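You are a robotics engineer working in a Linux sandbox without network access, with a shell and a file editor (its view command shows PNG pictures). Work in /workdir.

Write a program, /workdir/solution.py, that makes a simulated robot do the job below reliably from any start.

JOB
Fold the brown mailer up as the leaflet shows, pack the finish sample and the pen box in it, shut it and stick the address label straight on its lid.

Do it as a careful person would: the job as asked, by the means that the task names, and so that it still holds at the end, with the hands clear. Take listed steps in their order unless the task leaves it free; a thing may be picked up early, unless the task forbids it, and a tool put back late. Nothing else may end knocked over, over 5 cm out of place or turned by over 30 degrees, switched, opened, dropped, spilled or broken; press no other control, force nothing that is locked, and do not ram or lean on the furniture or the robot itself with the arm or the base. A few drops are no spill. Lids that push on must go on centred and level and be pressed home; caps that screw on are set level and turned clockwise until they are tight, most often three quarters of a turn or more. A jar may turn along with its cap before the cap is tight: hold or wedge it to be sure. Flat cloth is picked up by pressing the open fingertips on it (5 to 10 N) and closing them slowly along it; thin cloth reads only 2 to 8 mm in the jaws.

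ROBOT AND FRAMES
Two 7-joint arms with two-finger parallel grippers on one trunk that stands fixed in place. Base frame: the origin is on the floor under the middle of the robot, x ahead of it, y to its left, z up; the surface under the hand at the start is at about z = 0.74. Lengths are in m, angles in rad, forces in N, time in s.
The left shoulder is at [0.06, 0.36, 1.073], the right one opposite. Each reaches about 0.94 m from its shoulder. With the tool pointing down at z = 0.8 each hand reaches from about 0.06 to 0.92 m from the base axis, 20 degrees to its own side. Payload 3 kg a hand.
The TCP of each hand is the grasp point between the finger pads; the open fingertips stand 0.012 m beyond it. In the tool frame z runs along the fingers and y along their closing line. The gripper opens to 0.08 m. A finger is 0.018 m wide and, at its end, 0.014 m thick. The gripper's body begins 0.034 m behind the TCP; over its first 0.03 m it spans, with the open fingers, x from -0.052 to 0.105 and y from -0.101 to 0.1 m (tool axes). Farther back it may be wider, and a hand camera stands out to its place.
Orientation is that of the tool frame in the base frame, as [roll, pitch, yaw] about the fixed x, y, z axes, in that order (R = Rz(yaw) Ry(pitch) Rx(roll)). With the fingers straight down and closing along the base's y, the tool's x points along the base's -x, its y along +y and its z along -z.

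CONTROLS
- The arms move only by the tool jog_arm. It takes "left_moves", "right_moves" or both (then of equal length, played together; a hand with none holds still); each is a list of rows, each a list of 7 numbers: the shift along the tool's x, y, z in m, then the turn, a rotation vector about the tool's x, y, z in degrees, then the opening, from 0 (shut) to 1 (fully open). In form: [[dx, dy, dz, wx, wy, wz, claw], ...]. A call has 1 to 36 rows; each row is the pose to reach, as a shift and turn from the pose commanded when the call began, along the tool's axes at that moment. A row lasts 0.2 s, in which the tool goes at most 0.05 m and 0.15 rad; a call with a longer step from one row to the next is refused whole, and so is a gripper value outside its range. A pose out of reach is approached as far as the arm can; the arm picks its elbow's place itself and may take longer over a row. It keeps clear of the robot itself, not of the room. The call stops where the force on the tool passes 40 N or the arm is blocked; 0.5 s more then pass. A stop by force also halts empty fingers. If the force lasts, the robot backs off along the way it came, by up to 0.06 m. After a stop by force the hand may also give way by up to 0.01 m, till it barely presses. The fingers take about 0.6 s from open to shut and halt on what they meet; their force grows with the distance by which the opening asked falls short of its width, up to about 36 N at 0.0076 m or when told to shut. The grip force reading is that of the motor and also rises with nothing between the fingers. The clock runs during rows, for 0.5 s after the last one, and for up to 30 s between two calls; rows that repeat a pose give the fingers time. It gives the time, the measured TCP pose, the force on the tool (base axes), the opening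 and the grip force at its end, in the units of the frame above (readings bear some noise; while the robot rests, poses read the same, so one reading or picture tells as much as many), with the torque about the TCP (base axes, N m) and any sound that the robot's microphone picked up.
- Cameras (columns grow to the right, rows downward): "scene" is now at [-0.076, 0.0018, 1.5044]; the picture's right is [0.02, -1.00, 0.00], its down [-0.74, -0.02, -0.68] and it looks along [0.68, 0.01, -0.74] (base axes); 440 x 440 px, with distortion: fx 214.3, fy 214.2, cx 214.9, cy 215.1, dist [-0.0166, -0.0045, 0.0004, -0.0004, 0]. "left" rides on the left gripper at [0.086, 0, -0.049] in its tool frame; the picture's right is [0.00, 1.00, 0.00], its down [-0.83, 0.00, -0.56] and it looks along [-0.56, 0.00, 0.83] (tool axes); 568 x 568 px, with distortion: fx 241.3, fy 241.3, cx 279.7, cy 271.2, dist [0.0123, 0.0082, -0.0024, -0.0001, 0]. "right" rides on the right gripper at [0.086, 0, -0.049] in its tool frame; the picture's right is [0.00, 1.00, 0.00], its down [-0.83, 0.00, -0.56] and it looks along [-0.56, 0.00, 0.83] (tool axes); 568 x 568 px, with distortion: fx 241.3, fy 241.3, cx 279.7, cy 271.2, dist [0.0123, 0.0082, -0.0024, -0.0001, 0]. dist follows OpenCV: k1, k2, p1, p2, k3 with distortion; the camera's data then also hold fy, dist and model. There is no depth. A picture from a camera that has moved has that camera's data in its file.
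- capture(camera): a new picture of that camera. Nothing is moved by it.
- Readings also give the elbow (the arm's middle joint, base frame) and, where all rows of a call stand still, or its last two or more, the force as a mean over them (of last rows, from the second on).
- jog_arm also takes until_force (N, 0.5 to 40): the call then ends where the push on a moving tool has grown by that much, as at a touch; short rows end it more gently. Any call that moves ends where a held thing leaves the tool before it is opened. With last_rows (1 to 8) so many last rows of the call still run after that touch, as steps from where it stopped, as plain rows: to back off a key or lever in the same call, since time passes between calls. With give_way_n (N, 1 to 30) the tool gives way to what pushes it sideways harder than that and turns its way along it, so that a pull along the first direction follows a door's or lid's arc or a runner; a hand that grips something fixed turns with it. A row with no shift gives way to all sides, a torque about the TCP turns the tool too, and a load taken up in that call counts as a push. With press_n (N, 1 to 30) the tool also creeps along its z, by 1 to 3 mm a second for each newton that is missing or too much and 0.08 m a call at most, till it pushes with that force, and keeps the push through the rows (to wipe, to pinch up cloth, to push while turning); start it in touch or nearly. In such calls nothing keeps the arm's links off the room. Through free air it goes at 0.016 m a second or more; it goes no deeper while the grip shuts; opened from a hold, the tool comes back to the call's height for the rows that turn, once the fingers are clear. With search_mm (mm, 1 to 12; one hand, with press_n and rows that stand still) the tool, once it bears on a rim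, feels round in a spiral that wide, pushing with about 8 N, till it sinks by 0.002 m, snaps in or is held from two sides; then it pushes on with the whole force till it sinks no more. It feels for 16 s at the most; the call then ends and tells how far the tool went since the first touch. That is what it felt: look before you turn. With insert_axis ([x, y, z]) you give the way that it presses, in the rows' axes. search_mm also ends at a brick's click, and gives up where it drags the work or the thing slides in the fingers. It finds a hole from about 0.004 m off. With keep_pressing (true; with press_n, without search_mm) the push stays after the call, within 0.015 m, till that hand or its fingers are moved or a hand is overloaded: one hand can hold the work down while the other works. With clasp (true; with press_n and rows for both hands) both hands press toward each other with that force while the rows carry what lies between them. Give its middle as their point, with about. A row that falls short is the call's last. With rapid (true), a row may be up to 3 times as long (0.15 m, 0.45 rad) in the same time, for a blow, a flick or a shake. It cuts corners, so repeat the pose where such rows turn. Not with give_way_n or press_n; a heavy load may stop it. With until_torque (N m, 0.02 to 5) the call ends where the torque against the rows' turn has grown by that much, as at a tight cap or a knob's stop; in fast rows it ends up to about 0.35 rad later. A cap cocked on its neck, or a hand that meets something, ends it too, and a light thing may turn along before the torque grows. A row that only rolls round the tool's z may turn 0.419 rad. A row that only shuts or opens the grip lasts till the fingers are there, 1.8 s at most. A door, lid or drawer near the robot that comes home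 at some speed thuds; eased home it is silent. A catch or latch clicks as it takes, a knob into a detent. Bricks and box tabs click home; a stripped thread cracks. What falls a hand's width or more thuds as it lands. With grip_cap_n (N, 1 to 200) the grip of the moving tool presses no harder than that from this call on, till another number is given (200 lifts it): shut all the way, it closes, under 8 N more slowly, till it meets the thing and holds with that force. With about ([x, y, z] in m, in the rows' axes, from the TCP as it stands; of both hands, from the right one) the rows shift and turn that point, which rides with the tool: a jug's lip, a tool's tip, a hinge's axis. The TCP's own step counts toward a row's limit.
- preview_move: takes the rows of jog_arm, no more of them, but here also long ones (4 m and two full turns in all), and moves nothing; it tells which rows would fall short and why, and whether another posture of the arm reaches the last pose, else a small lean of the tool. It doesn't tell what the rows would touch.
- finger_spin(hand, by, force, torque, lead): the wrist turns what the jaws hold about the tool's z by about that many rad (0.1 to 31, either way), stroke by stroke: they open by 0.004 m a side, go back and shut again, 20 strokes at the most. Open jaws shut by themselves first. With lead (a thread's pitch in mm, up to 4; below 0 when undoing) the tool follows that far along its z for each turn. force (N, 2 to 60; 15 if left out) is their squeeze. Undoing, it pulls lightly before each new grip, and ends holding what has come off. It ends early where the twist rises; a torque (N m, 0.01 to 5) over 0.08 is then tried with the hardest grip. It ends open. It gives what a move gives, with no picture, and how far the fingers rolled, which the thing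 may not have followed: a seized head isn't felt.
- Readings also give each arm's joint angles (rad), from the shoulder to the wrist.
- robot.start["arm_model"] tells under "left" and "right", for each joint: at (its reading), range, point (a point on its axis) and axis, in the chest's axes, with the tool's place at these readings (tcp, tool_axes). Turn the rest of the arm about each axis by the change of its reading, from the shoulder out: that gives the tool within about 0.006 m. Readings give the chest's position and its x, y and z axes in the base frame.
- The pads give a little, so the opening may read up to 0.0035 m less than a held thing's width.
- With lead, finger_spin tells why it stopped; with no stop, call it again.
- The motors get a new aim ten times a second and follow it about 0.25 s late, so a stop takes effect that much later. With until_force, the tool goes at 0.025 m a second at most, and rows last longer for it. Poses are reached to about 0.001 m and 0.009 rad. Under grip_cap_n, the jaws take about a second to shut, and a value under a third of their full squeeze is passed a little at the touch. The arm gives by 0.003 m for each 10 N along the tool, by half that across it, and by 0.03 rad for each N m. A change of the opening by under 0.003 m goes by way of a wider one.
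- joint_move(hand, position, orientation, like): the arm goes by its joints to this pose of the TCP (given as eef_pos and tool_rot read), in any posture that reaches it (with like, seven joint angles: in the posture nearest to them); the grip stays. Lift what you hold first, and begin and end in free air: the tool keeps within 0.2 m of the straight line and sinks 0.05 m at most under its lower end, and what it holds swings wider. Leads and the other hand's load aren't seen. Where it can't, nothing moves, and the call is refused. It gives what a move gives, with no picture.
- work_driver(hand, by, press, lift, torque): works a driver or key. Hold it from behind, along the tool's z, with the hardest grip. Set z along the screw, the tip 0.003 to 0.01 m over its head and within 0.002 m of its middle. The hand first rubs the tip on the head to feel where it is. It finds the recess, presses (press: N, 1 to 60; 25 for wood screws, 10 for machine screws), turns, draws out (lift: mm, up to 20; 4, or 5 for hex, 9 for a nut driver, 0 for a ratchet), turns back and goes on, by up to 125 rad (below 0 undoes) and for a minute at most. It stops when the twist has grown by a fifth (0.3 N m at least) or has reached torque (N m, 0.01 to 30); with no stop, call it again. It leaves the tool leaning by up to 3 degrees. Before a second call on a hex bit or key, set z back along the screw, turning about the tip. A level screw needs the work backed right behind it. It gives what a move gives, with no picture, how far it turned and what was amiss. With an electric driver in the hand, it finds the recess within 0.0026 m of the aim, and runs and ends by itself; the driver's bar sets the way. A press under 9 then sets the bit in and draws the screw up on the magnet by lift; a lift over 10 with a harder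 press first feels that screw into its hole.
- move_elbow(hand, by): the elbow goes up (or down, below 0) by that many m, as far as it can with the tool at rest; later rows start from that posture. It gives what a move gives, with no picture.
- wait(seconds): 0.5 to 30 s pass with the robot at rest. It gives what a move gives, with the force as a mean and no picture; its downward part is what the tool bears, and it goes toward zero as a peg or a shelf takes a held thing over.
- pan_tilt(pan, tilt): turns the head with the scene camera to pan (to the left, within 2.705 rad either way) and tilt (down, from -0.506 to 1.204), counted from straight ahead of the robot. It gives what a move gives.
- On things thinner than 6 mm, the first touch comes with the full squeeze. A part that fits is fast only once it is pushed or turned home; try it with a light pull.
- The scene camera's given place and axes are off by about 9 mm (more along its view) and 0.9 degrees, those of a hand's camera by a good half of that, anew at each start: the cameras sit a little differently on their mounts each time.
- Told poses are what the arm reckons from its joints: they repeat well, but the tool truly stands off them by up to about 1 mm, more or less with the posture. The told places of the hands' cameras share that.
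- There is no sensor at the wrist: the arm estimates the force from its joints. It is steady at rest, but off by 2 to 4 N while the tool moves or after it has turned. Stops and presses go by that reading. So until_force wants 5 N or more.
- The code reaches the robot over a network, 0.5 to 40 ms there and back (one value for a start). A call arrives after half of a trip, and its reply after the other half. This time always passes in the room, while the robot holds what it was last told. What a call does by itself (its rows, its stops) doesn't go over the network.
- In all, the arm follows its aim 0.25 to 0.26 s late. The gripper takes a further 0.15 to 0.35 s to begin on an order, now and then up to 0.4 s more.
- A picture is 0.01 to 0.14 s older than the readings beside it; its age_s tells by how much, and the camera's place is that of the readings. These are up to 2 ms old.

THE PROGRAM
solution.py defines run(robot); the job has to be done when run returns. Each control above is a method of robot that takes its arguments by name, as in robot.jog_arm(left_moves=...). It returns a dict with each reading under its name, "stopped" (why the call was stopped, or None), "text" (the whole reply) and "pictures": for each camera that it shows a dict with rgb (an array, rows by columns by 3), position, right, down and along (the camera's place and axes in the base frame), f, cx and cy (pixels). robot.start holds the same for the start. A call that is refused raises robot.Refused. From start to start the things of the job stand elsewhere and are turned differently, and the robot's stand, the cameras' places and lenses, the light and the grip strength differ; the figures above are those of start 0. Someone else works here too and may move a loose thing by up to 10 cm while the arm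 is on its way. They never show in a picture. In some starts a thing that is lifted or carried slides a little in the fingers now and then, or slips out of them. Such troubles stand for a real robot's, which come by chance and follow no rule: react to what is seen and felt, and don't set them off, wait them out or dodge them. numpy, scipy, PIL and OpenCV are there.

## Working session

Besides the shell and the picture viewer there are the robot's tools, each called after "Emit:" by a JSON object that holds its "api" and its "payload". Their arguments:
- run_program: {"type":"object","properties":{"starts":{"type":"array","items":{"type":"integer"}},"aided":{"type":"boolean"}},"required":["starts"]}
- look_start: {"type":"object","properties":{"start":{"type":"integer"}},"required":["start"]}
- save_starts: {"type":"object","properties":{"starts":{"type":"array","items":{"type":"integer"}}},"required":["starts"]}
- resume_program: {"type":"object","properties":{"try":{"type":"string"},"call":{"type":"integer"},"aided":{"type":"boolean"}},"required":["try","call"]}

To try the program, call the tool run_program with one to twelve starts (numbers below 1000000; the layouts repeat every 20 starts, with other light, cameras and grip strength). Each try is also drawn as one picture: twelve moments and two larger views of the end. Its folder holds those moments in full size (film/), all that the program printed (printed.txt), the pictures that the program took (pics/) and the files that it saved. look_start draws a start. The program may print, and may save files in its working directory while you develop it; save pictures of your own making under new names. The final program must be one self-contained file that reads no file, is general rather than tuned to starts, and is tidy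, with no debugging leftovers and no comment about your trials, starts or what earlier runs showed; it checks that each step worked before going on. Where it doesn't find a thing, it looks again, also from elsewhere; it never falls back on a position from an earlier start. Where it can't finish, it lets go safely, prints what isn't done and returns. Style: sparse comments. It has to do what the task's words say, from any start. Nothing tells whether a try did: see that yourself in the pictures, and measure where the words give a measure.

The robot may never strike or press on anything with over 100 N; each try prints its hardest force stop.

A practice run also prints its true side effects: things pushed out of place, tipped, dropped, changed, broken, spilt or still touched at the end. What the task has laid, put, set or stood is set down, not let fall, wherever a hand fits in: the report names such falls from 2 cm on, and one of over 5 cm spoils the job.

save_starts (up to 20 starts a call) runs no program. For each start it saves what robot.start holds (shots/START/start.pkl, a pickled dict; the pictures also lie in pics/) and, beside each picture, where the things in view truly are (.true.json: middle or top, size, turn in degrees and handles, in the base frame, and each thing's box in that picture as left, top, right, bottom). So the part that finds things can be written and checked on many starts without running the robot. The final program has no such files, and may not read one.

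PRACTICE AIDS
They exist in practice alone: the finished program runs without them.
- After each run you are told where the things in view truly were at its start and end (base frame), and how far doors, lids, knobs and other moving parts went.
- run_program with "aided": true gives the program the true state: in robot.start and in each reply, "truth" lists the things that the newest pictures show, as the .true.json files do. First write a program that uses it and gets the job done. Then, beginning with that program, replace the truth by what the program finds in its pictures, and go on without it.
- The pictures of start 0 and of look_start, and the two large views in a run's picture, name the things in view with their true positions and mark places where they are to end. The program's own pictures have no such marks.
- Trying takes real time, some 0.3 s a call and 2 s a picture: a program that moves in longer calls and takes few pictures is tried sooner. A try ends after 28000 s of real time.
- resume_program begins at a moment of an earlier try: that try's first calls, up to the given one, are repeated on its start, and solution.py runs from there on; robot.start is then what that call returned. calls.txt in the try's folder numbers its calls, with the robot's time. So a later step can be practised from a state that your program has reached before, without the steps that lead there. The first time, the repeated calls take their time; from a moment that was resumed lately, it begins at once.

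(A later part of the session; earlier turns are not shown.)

Emit:
{"api": "run_program", "payload": {"starts": [0], "aided": true}}

```text
start 0: the program ran to its end; ended at 23 s after 30 calls; force stops 0; side effects: none; picture: runs/002_start0/film.png
truly, at the start (base frame, m): brown mailer middle [0.529, 0.032, 0.741], turned -169.0 degrees; finish sample middle [0.499, 0.256, 0.748], turned -172.0 degrees; brown mailer inside top [0.53, 0.028, 0.743], turned -169.0 degrees; pen box middle [0.533, 0.404, 0.748], turned 164.0 degrees; address label middle [0.674, -0.309, 0.815], turned -107.0 degrees; brown mailer tuck flap middle [0.576, -0.199, 0.741], turned to -0.0 degrees (shut 90.0, open 0.0); brown mailer lid middle [0.561, -0.125, 0.741], turned to -0.0 degrees (shut 90.0, open 0.0); brown mailer right lid wing middle [0.47, -0.144, 0.741], turned to 0.0 degrees (shut 90.0, open 0.0); brown mailer left lid wing middle [0.653, -0.106, 0.741], turned to 0.0 degrees (shut 90.0, open 0.0); brown mailer back wall middle [0.546, -0.047, 0.741], turned to -0.0 degrees (shut 90.0, open 0.0); brown mailer right back ear middle [0.445, -0.066, 0.741], turned to 0.0 degrees (shut 90.0, open 0.0); label feeder middle [0.715, -0.322, 0.777], turned -107.0 degrees; brown mailer left back ear middle [0.646, -0.025, 0.741], turned to 0.0 degrees (shut 90.0, open 0.0); brown mailer right outer wall middle [0.419, 0.01, 0.741], turned to -0.0 degrees (shut 90.0, open 0.0); brown mailer right wall top middle [0.386, 0.003, 0.741], turned to -0.0 degrees (shut 90.0, open 0.0); brown mailer left outer wall middle [0.64, 0.055, 0.741], turned to -0.0 degrees (shut 90.0, open 0.0)
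truly, at the end (base frame, m): brown mailer middle [0.529, 0.032, 0.741], turned -169.0 degrees; finish sample middle [0.499, 0.256, 0.748], turned -172.0 degrees; brown mailer inside top [0.53, 0.028, 0.743], turned -169.0 degrees; pen box middle [0.533, 0.404, 0.748], turned 164.0 degrees; address label middle [0.674, -0.309, 0.815], turned -107.0 degrees; brown mailer back wall middle [0.546, -0.047, 0.741], turned to -0.0 degrees (shut 90.0, open 0.0); brown mailer right back ear middle [0.445, -0.066, 0.741], turned to 0.0 degrees (shut 90.0, open 0.0); brown mailer right outer wall middle [0.419, 0.01, 0.741], turned to -0.0 degrees (shut 90.0, open 0.0); brown mailer right wall top middle [0.386, 0.003, 0.741], turned to -0.0 degrees (shut 90.0, open 0.0); brown mailer lid middle [0.561, -0.125, 0.741], turned to -0.0 degrees (shut 90.0, open 0.0); brown mailer right lid wing middle [0.47, -0.144, 0.741], turned to 0.0 degrees (shut 90.0, open 0.0); brown mailer front wall middle [0.513, 0.111, 0.741], turned to 0.0 degrees (shut 90.0, open 0.0); brown mailer right front ear middle [0.413, 0.09, 0.741], turned to -0.0 degrees (shut 90.0, open 0.0); brown mailer right inner wall middle [0.355, -0.003, 0.741], turned to -0.0 degrees (shut 90.0, open 0.0); brown mailer left back ear middle [0.646, -0.025, 0.741], turned to 0.0 degrees (shut 90.0, open 0.0); brown mailer left outer wall middle [0.64, 0.055, 0.741], turned to -0.0 degrees (shut 90.0, open 0.0)
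truly, parts that move: brown mailer tuck flap turns from 90 (shut) to 0 (open) degrees: -0 at the start, -0 to -0 on the way, -0 at the end; brown mailer lid turns from 90 (shut) to 0 (open) degrees: -0 at the start, -0 to -0 on the way, -0 at the end; brown mailer right lid wing turns from 90 (shut) to 0 (open) degrees: 0 at the start, 0 to 0 on the way, 0 at the end; brown mailer left lid wing turns from 90 (shut) to 0 (open) degrees: 0 at the start, 0 to 0 on the way, 0 at the end; brown mailer back wall turns from 90 (shut) to 0 (open) degrees: -0 at the start, -0 to -0 on the way, -0 at the end; brown mailer right back ear turns from 90 (shut) to 0 (open) degrees: 0 at the start, 0 to 0 on the way, 0 at the end; brown mailer left back ear turns from 90 (shut) to 0 (open) degrees: 0 at the start, 0 to 0 on the way, 0 at the end; brown mailer right outer wall turns from 90 (shut) to 0 (open) degrees: -0 at the start, -0 to -0 on the way, -0 at the end
1]
right_eef_pos: [0.6901, -0.1497, 0.8498]
right_tool_rot: [-3.141, 0.527, 3.14]
right_ft_force: [0.4, 0.2, -1.9]
right_wrist_torque: [-0.08, 0.02, 0.01]
right_finger_gap: 0.08
right_finger_force: 0.0
right_joint angles: [0.841, 0.651, -0.447, 2.072, 0.485, 0.005, 0.058]
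right_elbow: [0.254, -0.197, 1.279]
chest position: [0.0002, -0.0, 1.0732]
chest axes: [[1.0, 0.0, -0.0001], [0.0, 1.0, 0.0], [0.0001, 0.0, 1.0]]
head pan, tilt: [0.021, 0.827]
time: 21.6
left_eef_pos: [0.4505, 0.4497, 1.05]
left_tool_rot: [-3.138, -0.004, 3.14]
left_ft_force: [-0.1, 0.9, -0.2]
left_wrist_torque: [-0.02, -0.01, 0.15]
left_finger_gap: 0.08
left_finger_force: 0.1
left_joint angles: [-0.304, -0.424, 0.073, 2.562, 0.038, 1.005, -0.258]
left_elbow: [0.0089, 0.3379, 1.3951]
right_eef_pos: [0.4998, -0.0201, 1.0003]
right_tool_rot: [-3.142, -0.594, 3.136]
right_ft_force: [0.5, -1.3, 0.0]
right_wrist_torque: [0.12, -0.08, -0.2]
right_finger_gap: 0.08
right_finger_force: 0.2
right_joint angles: [0.436, 0.403, 0.129, 1.684, 0.258, 1.569, 0.506]
right_elbow: [0.2359, -0.2662, 1.3319]
chest position: [0.0001, -0.0, 1.0732]
chest axes: [[1.0, 0.0, 0.0], [0.0, 1.0, 0.0], [0.0, 0.0, 1.0]]
head pan, tilt: [0.021, 0.827]
time: 22.9
left_eef_pos: [0.4506, 0.4497, 1.05]
left_tool_rot: [-3.138, -0.004, 3.14]
left_ft_force: [-0.2, 0.7, -0.5]
left_wrist_torque: [-0.02, -0.04, 0.14]
left_finger_gap: 0.08
left_finger_force: 0.2
left_joint angles: [-0.304, -0.424, 0.073, 2.562, 0.038, 1.005, -0.258]
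left_elbow: [0.0089, 0.3379, 1.3951]
right_eef_pos: [0.4943, -0.0202, 0.9917]
right_tool_rot: [-3.141, -0.595, -3.14]
right_ft_force: [0.3, -1.4, 1.3]
right_wrist_torque: [0.28, -0.14, 0.19]
right_finger_gap: 0.0
right_finger_force: 27.7
right_joint angles: [0.44, 0.4, 0.133, 1.712, 0.258, 1.546, 0.497]
right_elbow: [0.2351, -0.2661, 1.332]
right joints allow a turn about the tool's z of: [1.571, -5.061]
chest position: [0.0001, -0.0, 1.0732]
chest axes: [[1.0, 0.0, 0.0], [0.0, 1.0, 0.0], [0.0, 0.0, 1.0]]
head pan, tilt: [0.021, 0.827] dict_keys(['stopped', 'text', 'time', 'left_eef_pos', 'left_tool_rot', 'left_ft_force', 'left_wrist_torque', 'left_finger_gap', 'left_finger_force', 'left_joint angles', 'left_elbow', 'right_eef_pos', 'right_tool_rot', 'right_ft_force', 'right_wrist_torque', 'right_finger_gap', 'right_finger_force', 'right_joint angles', 'right_elbow', "right joints allow a turn about the tool's z of", 'chest position', 'chest axes', 'head pan, tilt', 'truth', 'pictures']) dict_keys([])
```

```bash
cd /workdir; ls runs/002_start0 runs/002_start0/*/; cat runs/002_start0/calls.txt | head -8; python3 -c "
from PIL import Image
import glob
f=sorted(glob.glob('runs/002_start0/pics/*right.png'))
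print(f)
W=Image.new('RGB',(568*4,568*4))
for i,x in enumerate(f): W.paste(Image.open(x).rotate(180),((i%4)*568,(i//4)*568))
W.resize((1800,1800)).save('pics/a.png')
"
```

```text
runs/002_start0:
calls.txt
film
film.png
pics
printed.txt
solution.py

runs/002_start0/film/:
00_0s.png
01_0s.png
02_6s.png
03_6s.png
04_12s.png
05_12s.png
06_18s.png
07_18s.png
08_23s.png
09_23s.png
10_23s.png
11_23s.png

runs/002_start0/pics/:
000_left.json
000_left.png
000_right.json
000_right.png
000_scene.json
000_scene.png
003_right.json
003_right.png
006_right.json
006_right.png
008_right.json
008_right.png
010_right.json
010_right.png
012_right.json
012_right.png
014_right.json
014_right.png
017_right.json
017_right.png
019_right.json
019_right.png
021_right.json
021_right.png
023_right.json
023_right.png
025_right.json
025_right.png
028_right.json
028_right.png
030_right.json
030_right.png
032_right.json
032_right.png
1 2.3 s joint_move
2 4.2 s joint_move
3 4.3 s capture
4 6.4 s joint_move
5 6.4 s capture
6 7.3 s joint_move
7 7.4 s capture
8 8.3 s joint_move
['runs/002_start0/pics/000_right.png', 'runs/002_start0/pics/003_right.png', 'runs/002_start0/pics/006_right.png', 'runs/002_start0/pics/008_right.png', 'runs/002_start0/pics/010_right.png', 'runs/002_start0/pics/012_right.png', 'runs/002_start0/pics/014_right.png', 'runs/002_start0/pics/017_right.png', 'runs/002_start0/pics/019_right.png', 'runs/002_start0/pics/021_right.png', 'runs/002_start0/pics/023_right.png', 'runs/002_start0/pics/025_right.png', 'runs/002_start0/pics/028_right.png', 'runs/002_start0/pics/030_right.png', 'runs/002_start0/pics/032_right.png']
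```

View /workdir/pics/a.png

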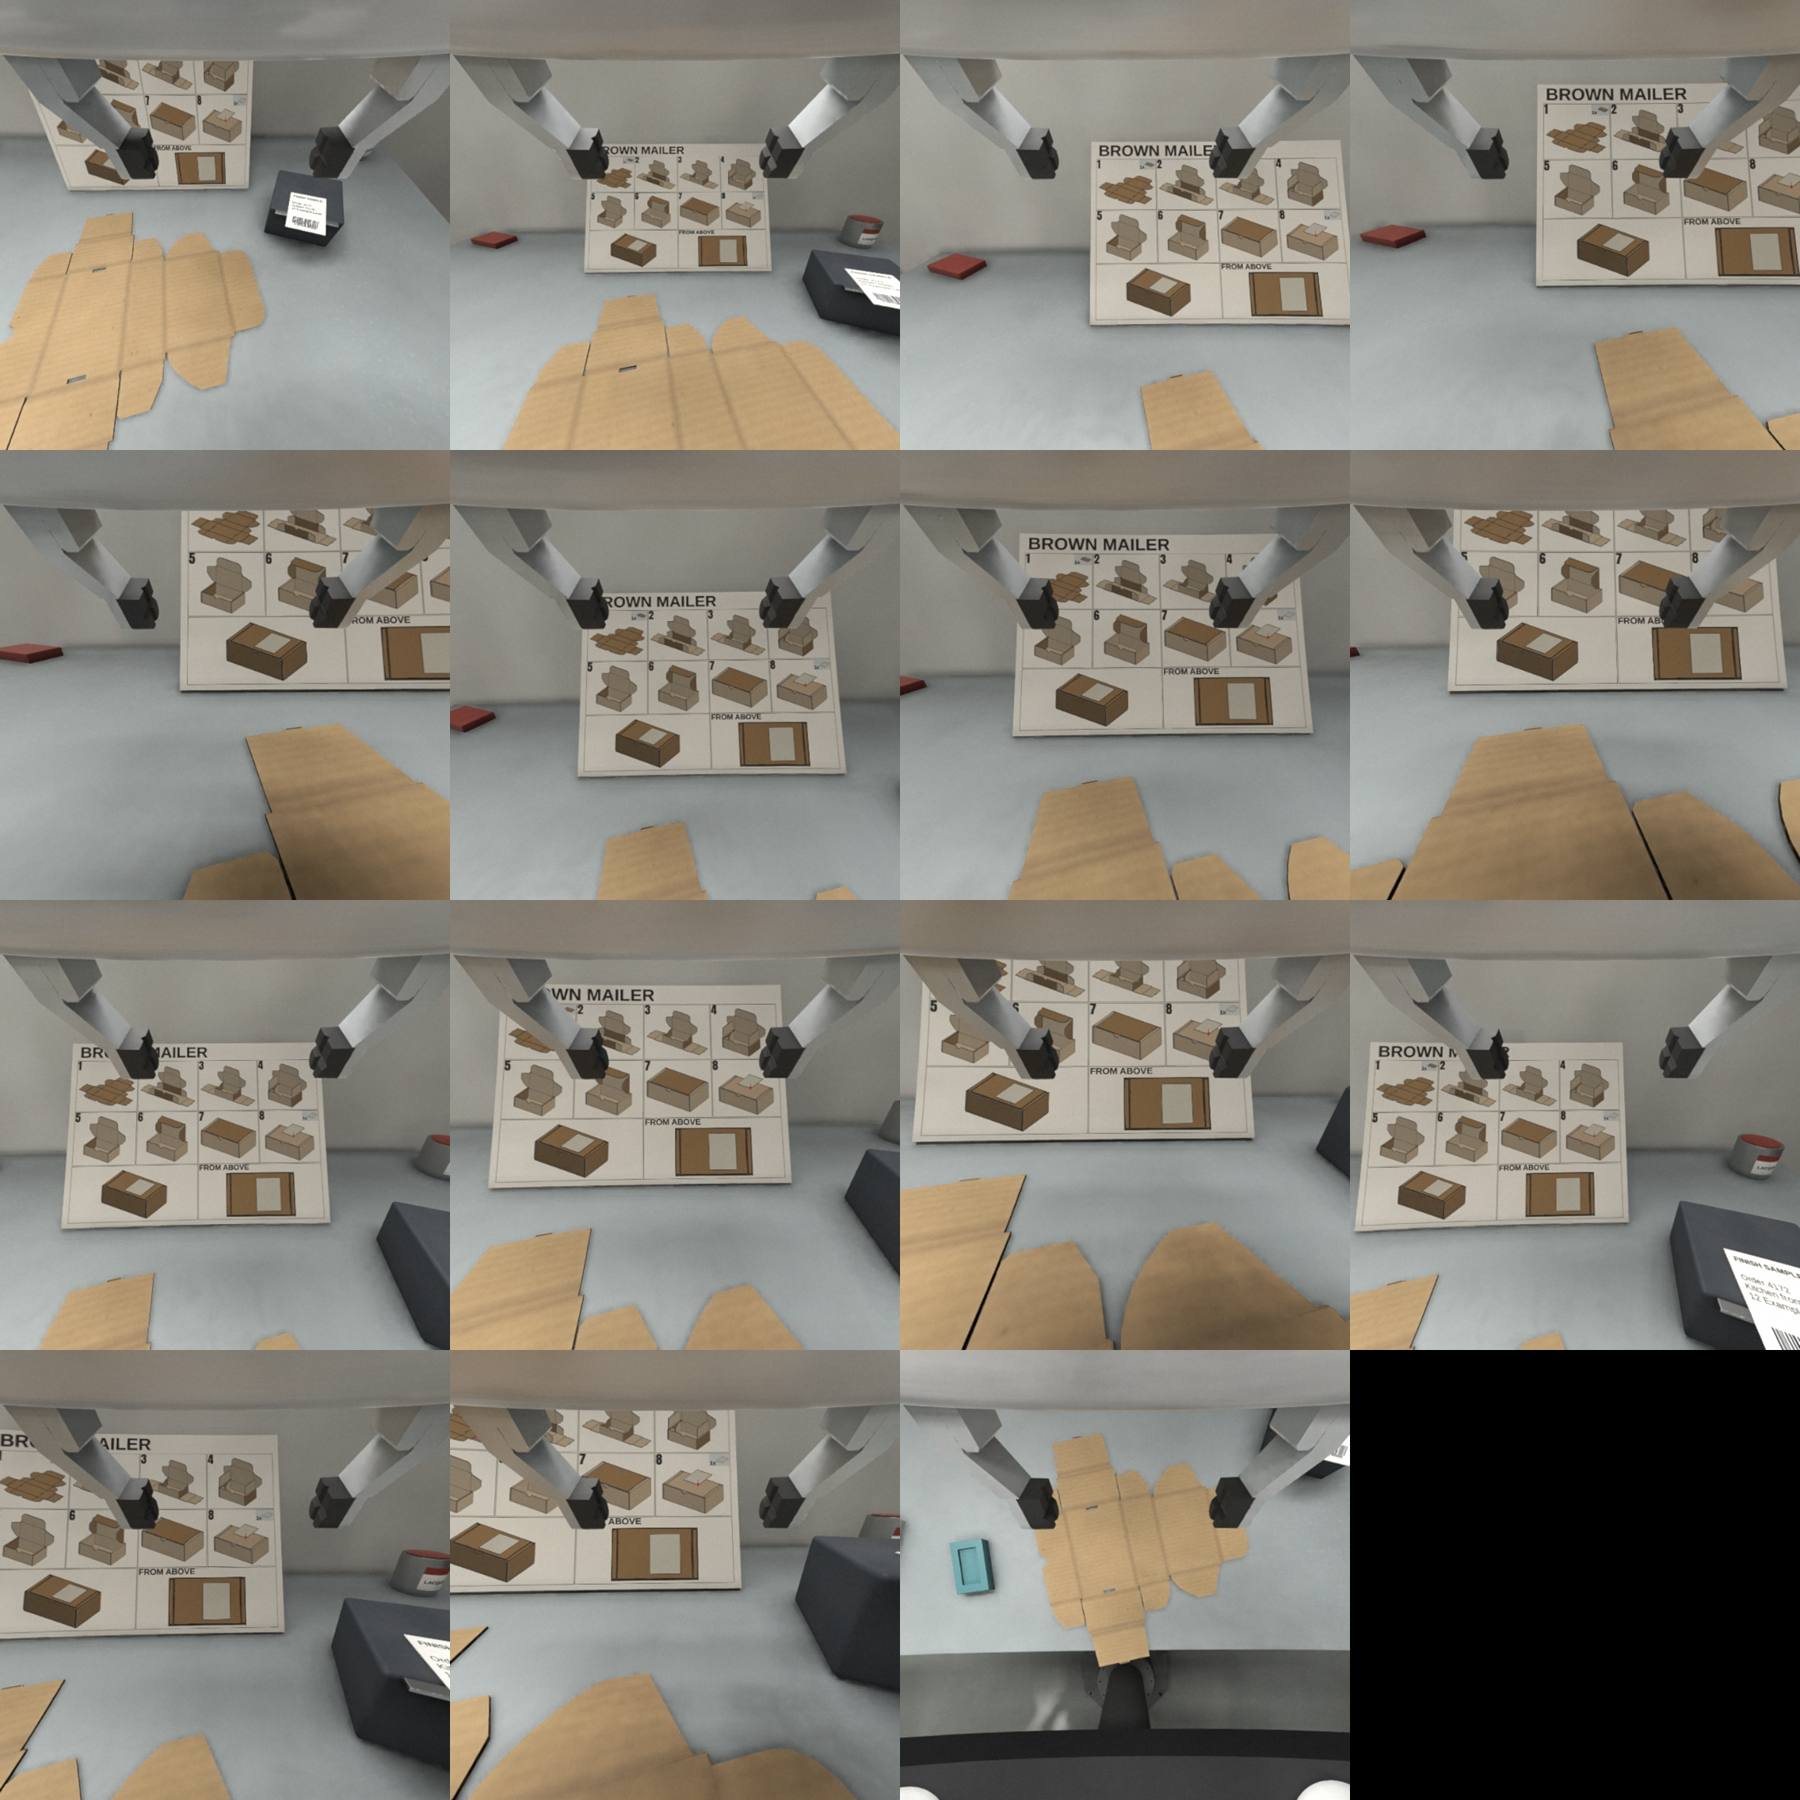

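View /workdir/runs/002_start0/film.png

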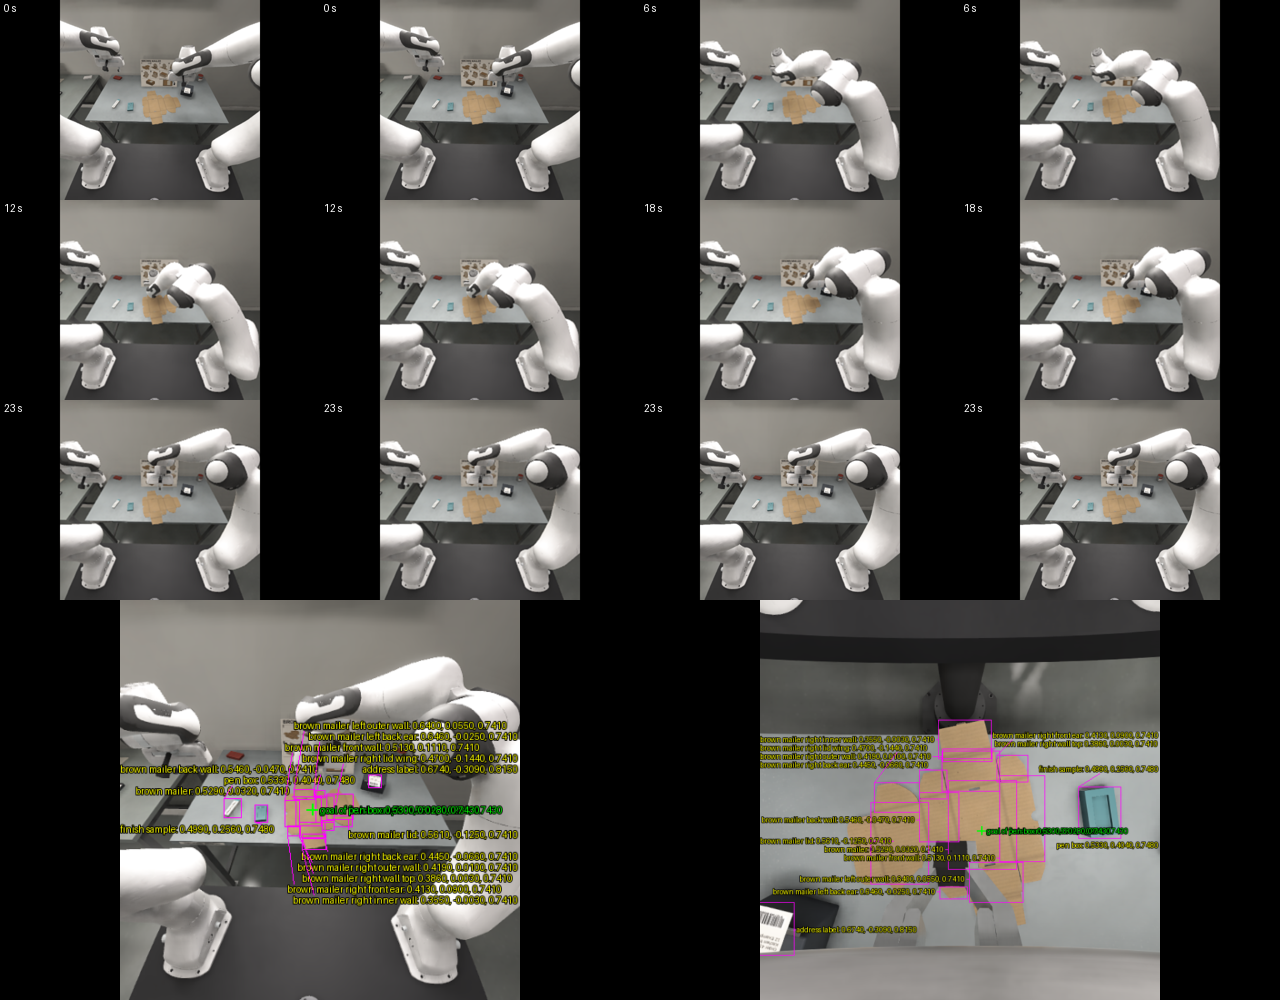

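```bash
cd /workdir; grep -i leaflet runs/002_start0/printed.txt; cat > solution.py <<'E'
import numpy as np
from scipy.spatial.transform import Rotation as Rot
def Rdown(yaw=0,pitch=0):
    return Rot.from_euler('z',yaw,degrees=True)*Rot.from_euler('y',pitch,degrees=True)*Rot.from_matrix(np.diag([-1.,1,-1]))
def run(robot):
    def jm(h,p,R):
        try:
            r=robot.joint_move(hand=h,position=list(p),orientation=list(R.as_euler('xyz')))
        except robot.Refused as e: print(p,e)
    jm('left',[0.45,0.45,1.05],Rdown())
    jm('right',[0.55,-0.02,1.0],Rdown(0,-30))
    for y in (0.09,-0.01,-0.11):
      for x,z in ((0.80,1.0),(0.77,0.94)):
        jm('right',[x,y,z],Rdown(0,-30))
        r=robot.capture(camera='right')
    jm('right',[0.74,-0.11,0.87],Rdown(0,-30))
    r=robot.capture(camera='right')
    jm('right',[0.6,-0.11,1.0],Rdown(0,-30))
    for p in ([0.62,0.05,0.9],[0.72,0.05,0.87],[0.48,0.02,0.87],[0.64,-0.13,0.87]):
        jm('right',p,Rdown(0,34))
        r=robot.capture(camera='right')
    jm('right',[0.6,-0.2,1.0],Rdown(0,0))
    jm('right',[0.62,-0.29,0.83],Rdown(-17,-20))
    r=robot.capture(camera='right')
    jm('right',[0.6,-0.2,1.0],Rdown(0,0))
    jm('right',[0.70,-0.21,0.83],Rdown(-107,-20))
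    r=robot.capture(camera='right')
    jm('right',[0.6,-0.2,1.0],Rdown(0,0))
E
```

```text
(no output)
```

Emit:
{"api": "run_program", "payload": {"starts": [0], "aided": true}}

```text
start 0: the program ran to its end; ended at 37 s after 32 calls; force stops 0; side effects: none; picture: runs/003_start0/film.png
truly, at the start (base frame, m): brown mailer middle [0.529, 0.032, 0.741], turned -169.0 degrees; finish sample middle [0.499, 0.256, 0.748], turned -172.0 degrees; brown mailer inside top [0.53, 0.028, 0.743], turned -169.0 degrees; pen box middle [0.533, 0.404, 0.748], turned 164.0 degrees; address label middle [0.674, -0.309, 0.815], turned -107.0 degrees; brown mailer tuck flap middle [0.576, -0.199, 0.741], turned to -0.0 degrees (shut 90.0, open 0.0); brown mailer lid middle [0.561, -0.125, 0.741], turned to -0.0 degrees (shut 90.0, open 0.0); brown mailer right lid wing middle [0.47, -0.144, 0.741], turned to 0.0 degrees (shut 90.0, open 0.0); brown mailer left lid wing middle [0.653, -0.106, 0.741], turned to 0.0 degrees (shut 90.0, open 0.0); brown mailer back wall middle [0.546, -0.047, 0.741], turned to -0.0 degrees (shut 90.0, open 0.0); brown mailer right back ear middle [0.445, -0.066, 0.741], turned to 0.0 degrees (shut 90.0, open 0.0); label feeder middle [0.715, -0.322, 0.777], turned -107.0 degrees; brown mailer left back ear middle [0.646, -0.025, 0.741], turned to 0.0 degrees (shut 90.0, open 0.0); brown mailer right outer wall middle [0.419, 0.01, 0.741], turned to -0.0 degrees (shut 90.0, open 0.0); brown mailer right wall top middle [0.386, 0.003, 0.741], turned to -0.0 degrees (shut 90.0, open 0.0); brown mailer left outer wall middle [0.64, 0.055, 0.741], turned to -0.0 degrees (shut 90.0, open 0.0)
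truly, at the end (base frame, m): brown mailer middle [0.529, 0.032, 0.741], turned -169.0 degrees; finish sample middle [0.499, 0.256, 0.748], turned -172.0 degrees; brown mailer inside top [0.53, 0.028, 0.743], turned -169.0 degrees; pen box middle [0.533, 0.404, 0.748], turned 164.0 degrees; address label middle [0.672, -0.311, 0.815], turned -106.0 degrees; brown mailer tuck flap middle [0.576, -0.199, 0.741], turned to -0.0 degrees (shut 90.0, open 0.0); brown mailer lid middle [0.561, -0.125, 0.741], turned to -0.0 degrees (shut 90.0, open 0.0); brown mailer left lid wing middle [0.653, -0.106, 0.741], turned to 0.0 degrees (shut 90.0, open 0.0); label feeder middle [0.713, -0.323, 0.777], turned -106.0 degrees; brown mailer right lid wing middle [0.47, -0.144, 0.741], turned to 0.0 degrees (shut 90.0, open 0.0); brown mailer back wall middle [0.546, -0.047, 0.741], turned to -0.0 degrees (shut 90.0, open 0.0); brown mailer left back ear middle [0.646, -0.025, 0.741], turned to 0.0 degrees (shut 90.0, open 0.0); brown mailer right back ear middle [0.445, -0.066, 0.741], turned to 0.0 degrees (shut 90.0, open 0.0); brown mailer left outer wall middle [0.64, 0.055, 0.741], turned to -0.0 degrees (shut 90.0, open 0.0); brown mailer left wall top middle [0.672, 0.061, 0.741], turned to -0.0 degrees (shut 90.0, open 0.0); brown mailer right outer wall middle [0.419, 0.01, 0.741], turned to -0.0 degrees (shut 90.0, open 0.0)
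truly, parts that move: brown mailer tuck flap turns from 90 (shut) to 0 (open) degrees: -0 at the start, -0 to -0 on the way, -0 at the end; brown mailer lid turns from 90 (shut) to 0 (open) degrees: -0 at the start, -0 to -0 on the way, -0 at the end; brown mailer right lid wing turns from 90 (shut) to 0 (open) degrees: 0 at the start, 0 to 0 on the way, 0 at the end; brown mailer left lid wing turns from 90 (shut) to 0 (open) degrees: 0 at the start, 0 to 0 on the way, 0 at the end; brown mailer back wall turns from 90 (shut) to 0 (open) degrees: -0 at the start, -0 to -0 on the way, -0 at the end; brown mailer right back ear turns from 90 (shut) to 0 (open) degrees: 0 at the start, 0 to 0 on the way, 0 at the end; brown mailer left back ear turns from 90 (shut) to 0 (open) degrees: 0 at the start, 0 to 0 on the way, 0 at the end; brown mailer right outer wall turns from 90 (shut) to 0 (open) degrees: -0 at the start, -0 to -0 on the way, -0 at the end
[0.72, 0.05, 0.87] it found no way there; nothing moved
```

```bash
cd /workdir; cat > mont.py <<'E'
import sys,glob
from PIL import Image,ImageDraw
def mont(f,cols=3,size=568,out='pics/a.png'):
    rows=(len(f)+cols-1)//cols
    W=Image.new('RGB',(size*cols,size*rows))
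    for i,x in enumerate(f):
        im=Image.open(x)
        if 'scene' not in x and '/pics/' in x: im=im.rotate(180)
        im=im.resize((size,size),Image.LANCZOS); ImageDraw.Draw(im).text((4,4),x.split('/')[-1],fill=(255,255,0))
        W.paste(im,((i%cols)*size,(i//cols)*size))
    W.save(out)
if __name__=='__main__':
    f=sorted(glob.glob(f'runs/{sys.argv[1]}*/pics/*.png')); f=[x for x in f if '/000_' not in x]
    print(len(f))
    if len(sys.argv)>2: f=eval('f[%s]'%sys.argv[2])
    mont(f,int(sys.argv[3]) if len(sys.argv)>3 else 3,int(sys.argv[4]) if len(sys.argv)>4 else 568, sys.argv[5] if len(sys.argv)>5 else 'pics/a.png')
E
python3 mont.py 003 :6 3 660;python3 mont.py 003 7: 3 660 pics/b.png
```

```text
13
13
```

View /workdir/pics/a.png

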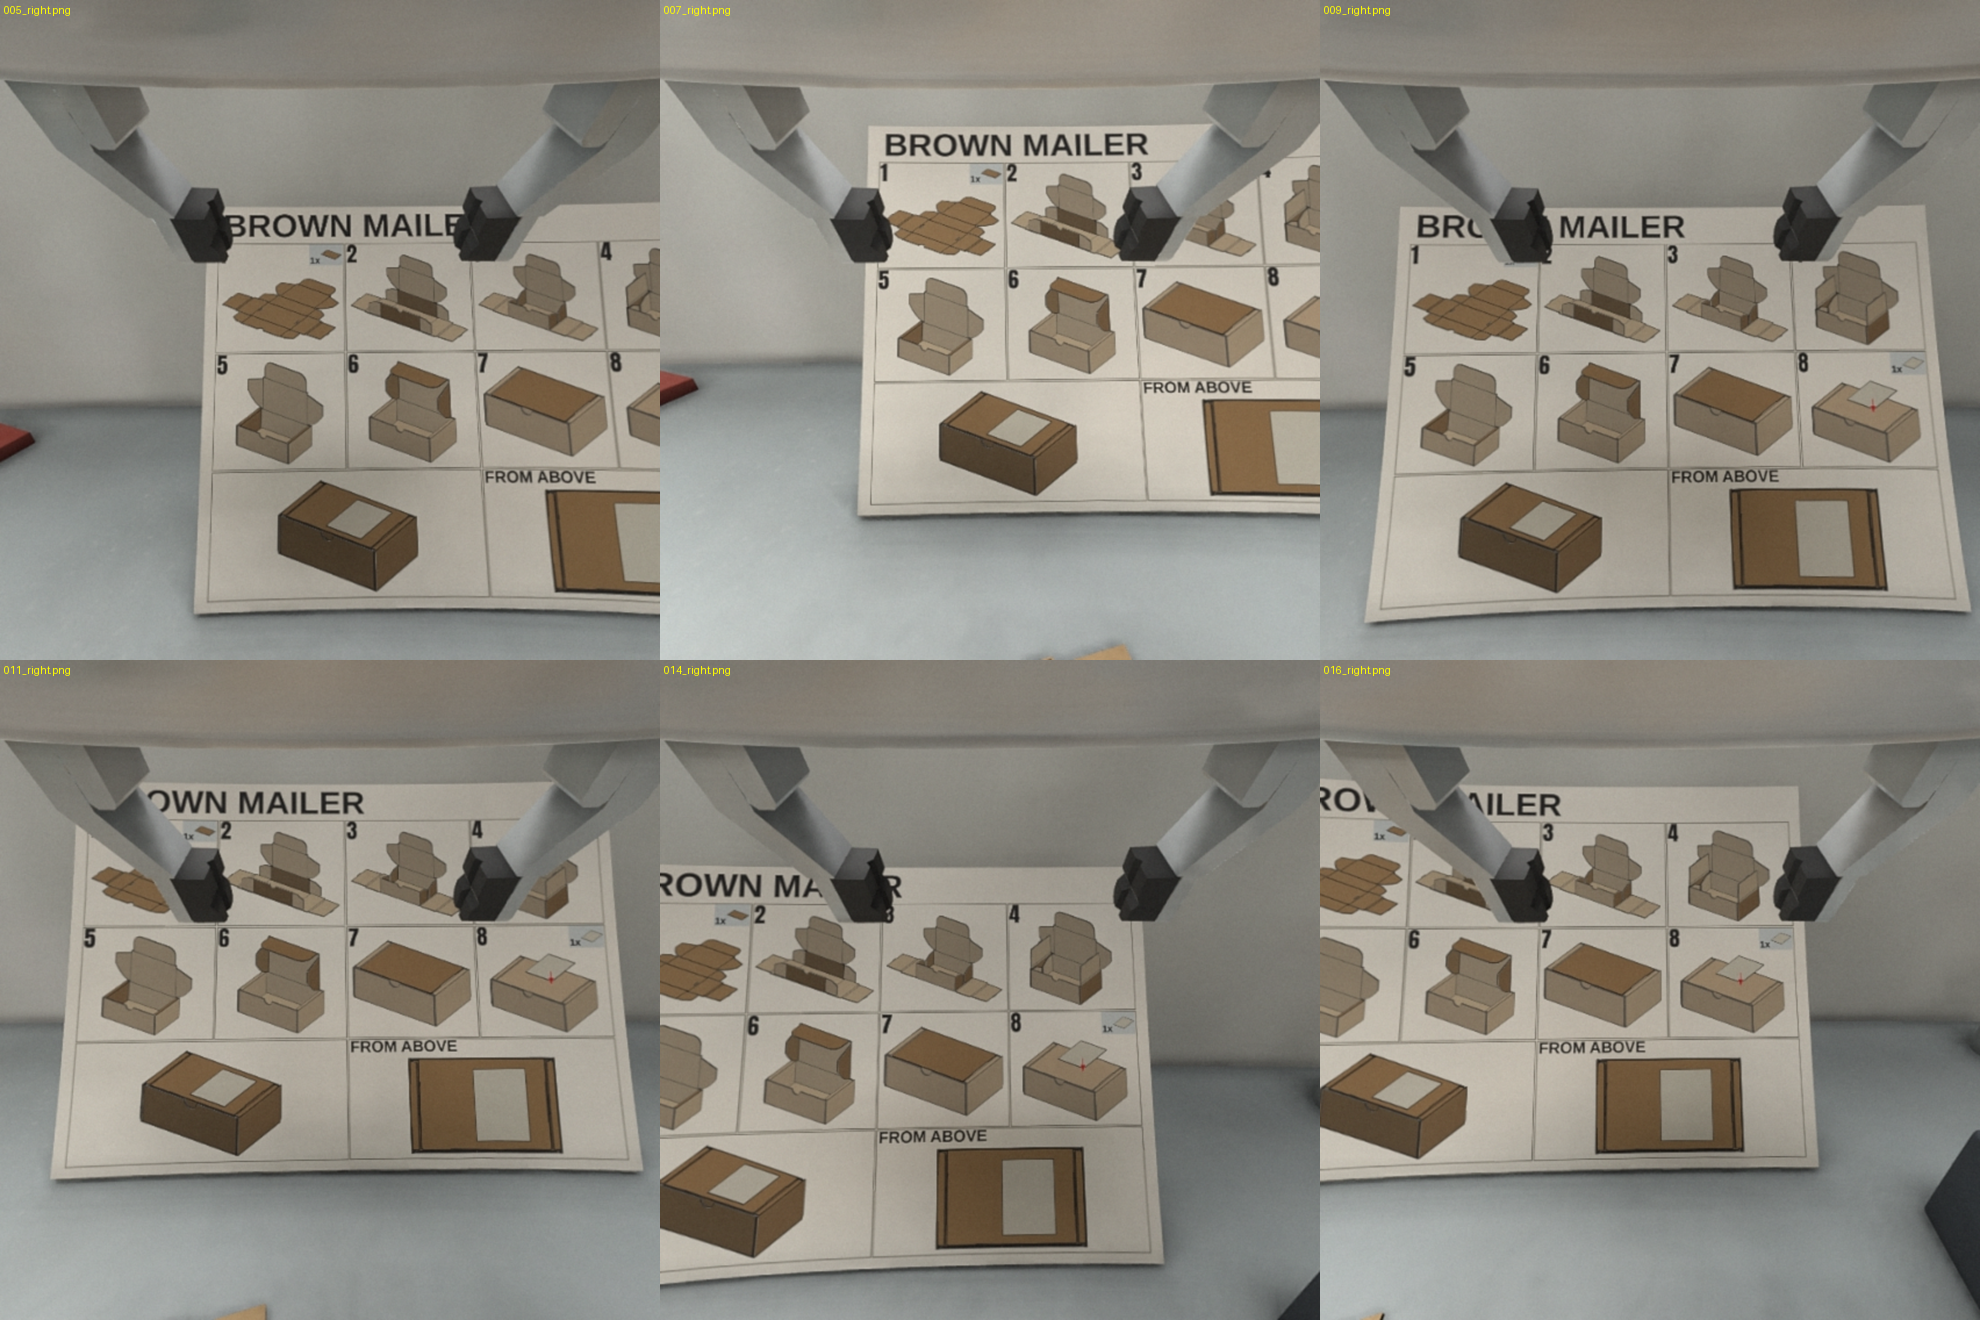

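View /workdir/pics/b.png

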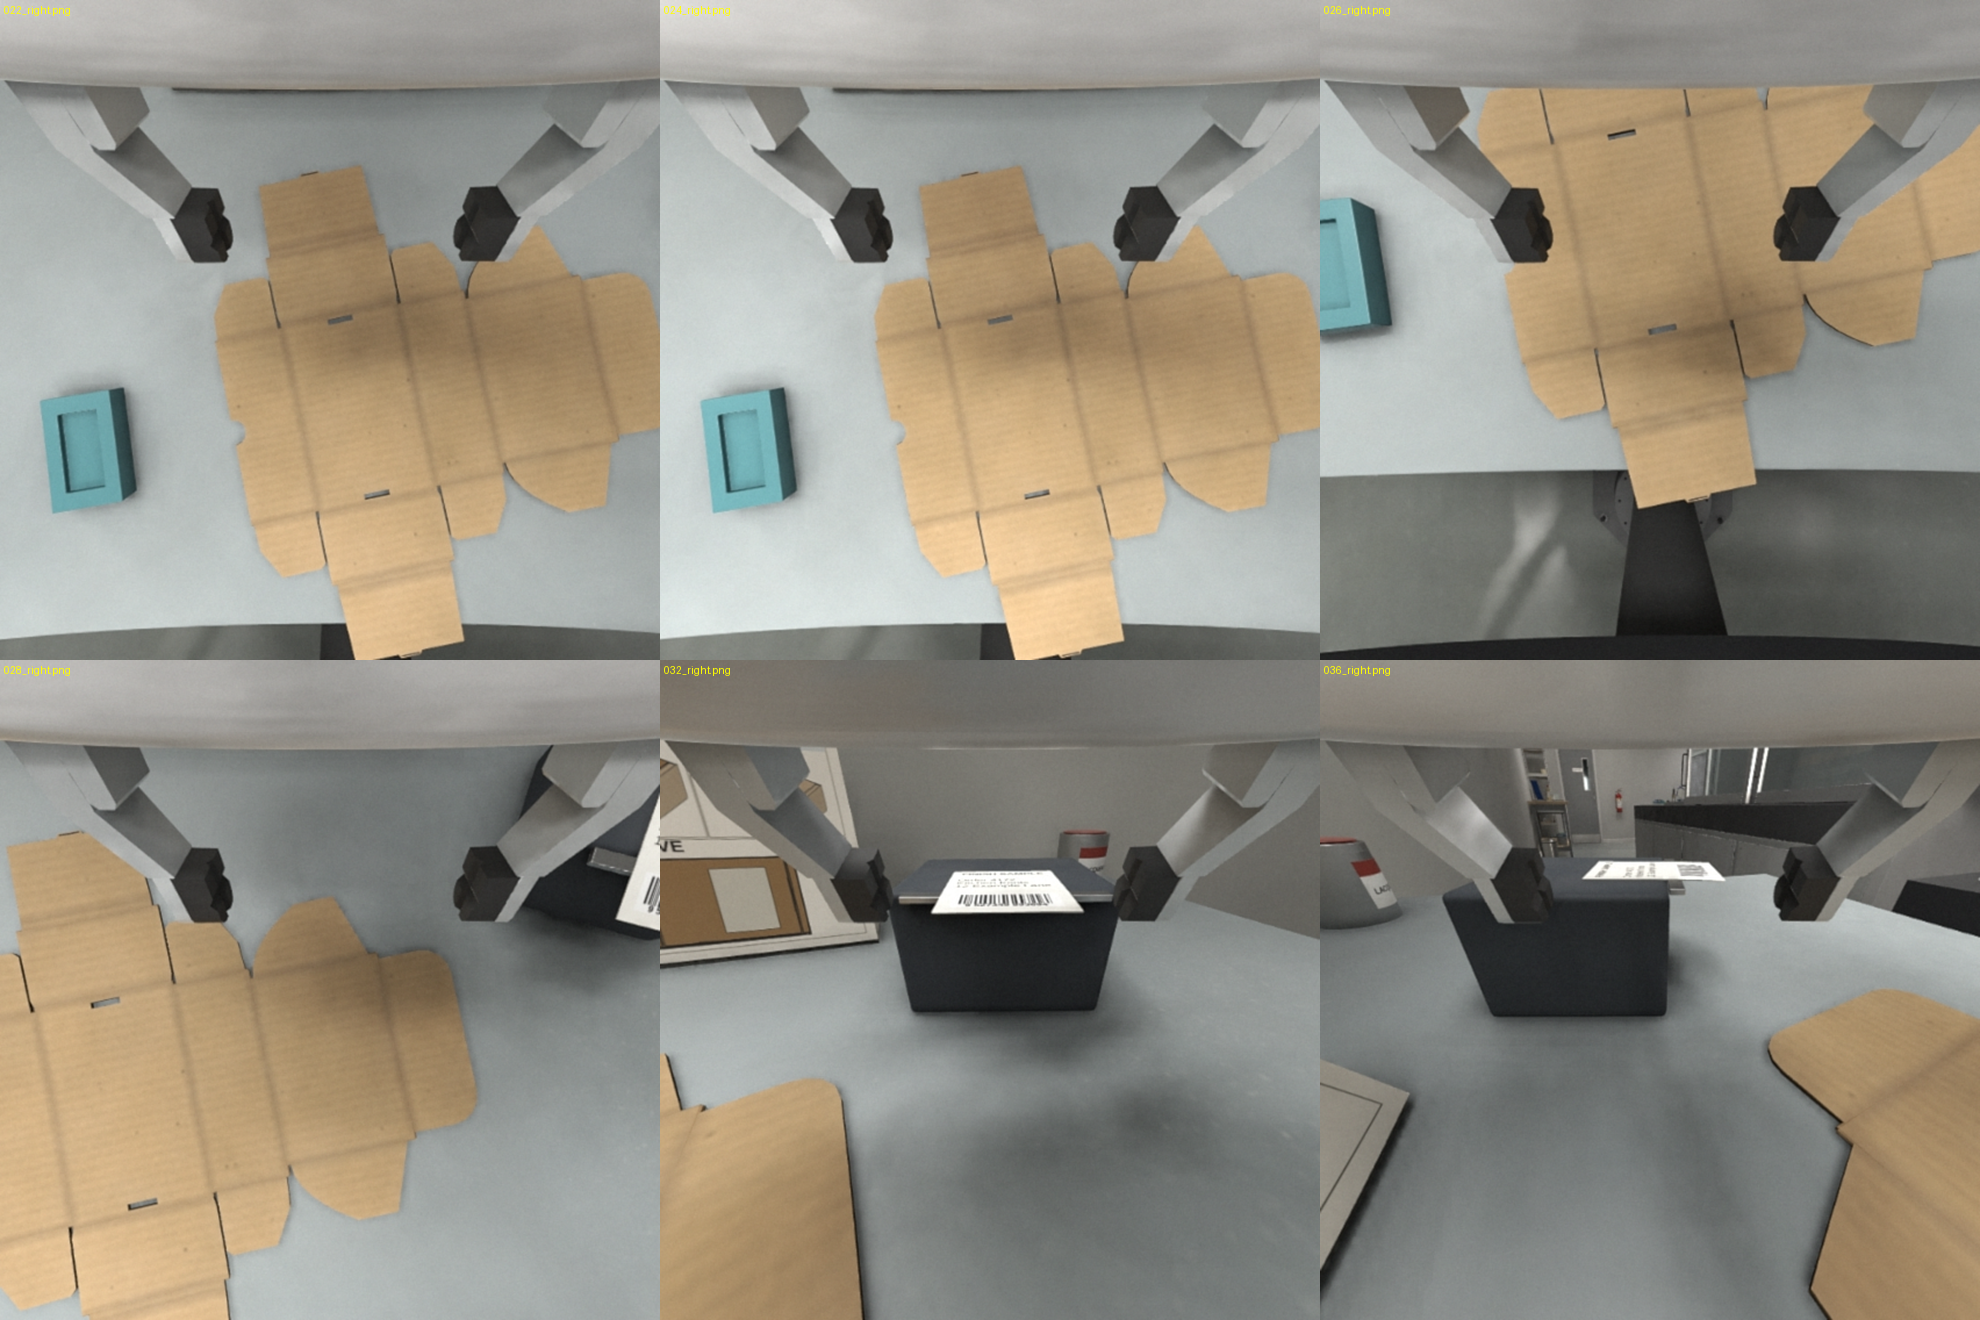

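```bash
cd /workdir; mkdir -p dev; cat > dev/base.py <<'E'
import numpy as np
import cv2
from scipy.spatial.transform import Rotation as Rot

HANDS = ('left', 'right')
DOWN = Rot.from_matrix(np.diag([-1., 1., -1.]))
TABLE = 0.74


def rot(axis, deg):
    return Rot.from_euler(axis, deg, degrees=True)


class Pose:
    def __init__(s, p, R, g=0.0):
        s.p, s.R, s.g = np.array(p, float), R, g

    def shifted(s, d, g=None):
        return Pose(s.p + np.array(d, float), s.R, s.g if g is None else g)

    def up(s, h):
        return s.shifted([0, 0, h])

    def gap(s, g):
        return Pose(s.p, s.R, g)

    def toward(s, o, t):
        w = (o.R * s.R.inv()).as_rotvec()
        return Pose(s.p + t * (o.p - s.p), Rot.from_rotvec(w * t) * s.R, s.g + t * (o.g - s.g))


class Arms:
    def __init__(s, robot):
        s.robot, s.r = robot, robot.start
        s.cmd = {h: s.measured(h) for h in HANDS}

    def measured(s, h):
        return Pose(s.r[h + '_eef_pos'], Rot.from_euler('xyz', s.r[h + '_tool_rot']), s.r[h + '_finger_gap'])

    def force(s, h):
        return np.array(s.r[h + '_ft_force'])

    def swing(s, h, P, like=None):
        kw = {} if like is None else {'like': [float(a) for a in like]}
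        s.r = s.robot.joint_move(hand=h, position=P.p.tolist(), orientation=P.R.as_euler('xyz').tolist(), **kw)
        s.cmd[h] = Pose(P.p, P.R, s.cmd[h].g)

    def move(s, paths, v=0.2, w=0.7, **kw):
        paths = {h: [p] if isinstance(p, Pose) else list(p) for h, p in paths.items()}
        rows = {h: [] for h in paths}
        last = {h: s.cmd[h] for h in paths}
        for i in range(max(map(len, paths.values()))):
            nxt = {h: p[min(i, len(p) - 1)] for h, p in paths.items()}
            n = max(max(np.linalg.norm(nxt[h].p - last[h].p) / (0.2 * v),
                        (nxt[h].R * last[h].R.inv()).magnitude() / (0.2 * w)) for h in paths)
            n = max(1, int(np.ceil(n - 1e-6)))
            for h in paths:
                rows[h] += [last[h].toward(nxt[h], (k + 1) / n) for k in range(n)]
            last = nxt
        total = len(next(iter(rows.values())))
        for a in range(0, total, 36):
            args = {}
            for h in paths:
                inv = s.cmd[h].R.inv()
                args[h + '_moves'] = [[*map(float, inv.apply(P.p - s.cmd[h].p)),
                                       *map(float, (inv * P.R).as_rotvec(degrees=True)),
                                       float(np.clip(P.g / 0.08, 0, 1))] for P in rows[h][a:a + 36]]
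            s.r = s.robot.jog_arm(**args, **kw)
            for h in paths:
                s.cmd[h] = rows[h][a:a + 36][-1]
            if s.r['stopped']:
                print('STOP', s.r['time'], s.r['stopped'])
                for h in paths:
                    s.cmd[h] = s.measured(h).gap(s.cmd[h].g)
                return s.r['stopped']
        return None

    def look(s, cam):
        s.r = s.robot.capture(camera=cam)
        return s.r['pictures'][cam]
E
cat > dev/e1.py <<'E'
def run(robot):
    A=Arms(robot)
    def show(t,h):
        m=A.measured(h); print(t,A.r['time'],'err mm',np.round((m.p-A.cmd[h].p)*1000,1),np.round((m.R*A.cmd[h].R.inv()).as_rotvec(degrees=True),2),A.force(h),m.g, np.round(m.p,4))
    A.move({'right':Pose([0.5,-0.25,1.0],DOWN,0.08),'left':Pose([0.5,0.1,0.95],DOWN,0.0)})
    show('a','left');show('a','right')
    R=rot('z',90)*rot('y',-56)*DOWN
    A.move({'right':Pose([0.5,-0.2,0.93],R,0.08)})
    A.move({'right':Pose([0.5,-0.06,0.96],R,0.08)})
    show('b','right')
    A.look('right')
    A.move({'left':Pose([0.5,0.1,0.95],rot('z',-90)*DOWN,0.0)})
    show('c','left')
    A.look('right')
    A.move({'left':Pose([0.5,0.0,0.97],rot('z',-90)*DOWN,0.02)})
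    A.look('right')
    A.move({'left':Pose([0.5,0.1,0.95],rot('z',-90)*DOWN,0.08)})
    A.move({'left':Pose([0.5,0.1,0.95],rot('x',-90)*DOWN,0.02)})
    show('c','left')
    A.look('right')
    A.move({'right':Pose([0.5,-0.25,1.0],DOWN,0.08),'left':Pose([0.5,0.25,1.0],DOWN,0.08)})
    A.look('scene')
    A.move({'right':Pose([0.535,0.0,0.77],DOWN,0.06)})
    show('d','right')
    for z in np.arange(0.758,0.7495,-0.001):
        A.move({'right':Pose([0.535,0.0,z],DOWN,0.06)},v=0.02)
        show(round(z,4),'right')
    def tr(): print([(t['name'],t['centre'],t['yaw']) for t in A.r['truth'] if t['name']=='brown mailer'],len(A.r['truth']))
    tr()
    A.move({'right':Pose([0.535,0.0,z],rot('z',20)*DOWN,0.06)},v=0.02,w=0.3)
    show('rot','right');tr()
    A.move({'right':Pose([0.5,-0.03,z],rot('z',20)*DOWN,0.06)},v=0.05,w=0.3)
    show('rot','right');tr()
    A.move({'right':Pose([0.5,-0.03,z],rot('z',79)*DOWN,0.06)},v=0.05,w=0.3)
    show('rot','right');tr()
    A.move({'right':A.cmd['right'].up(0.2)})
    A.look('scene');tr()
E
cat dev/base.py dev/e1.py > solution.py; MUJOCO_GL=osmesa python3 -c "
import mujoco
m=mujoco.MjModel.from_xml_string('<mujoco><worldbody><geom size=\"1\"/></worldbody></mujoco>')
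r=mujoco.Renderer(m);print('ok')" 2>&1 | tail -1
```

```text
AttributeError: 'NoneType' object has no attribute 'glGetError'
```

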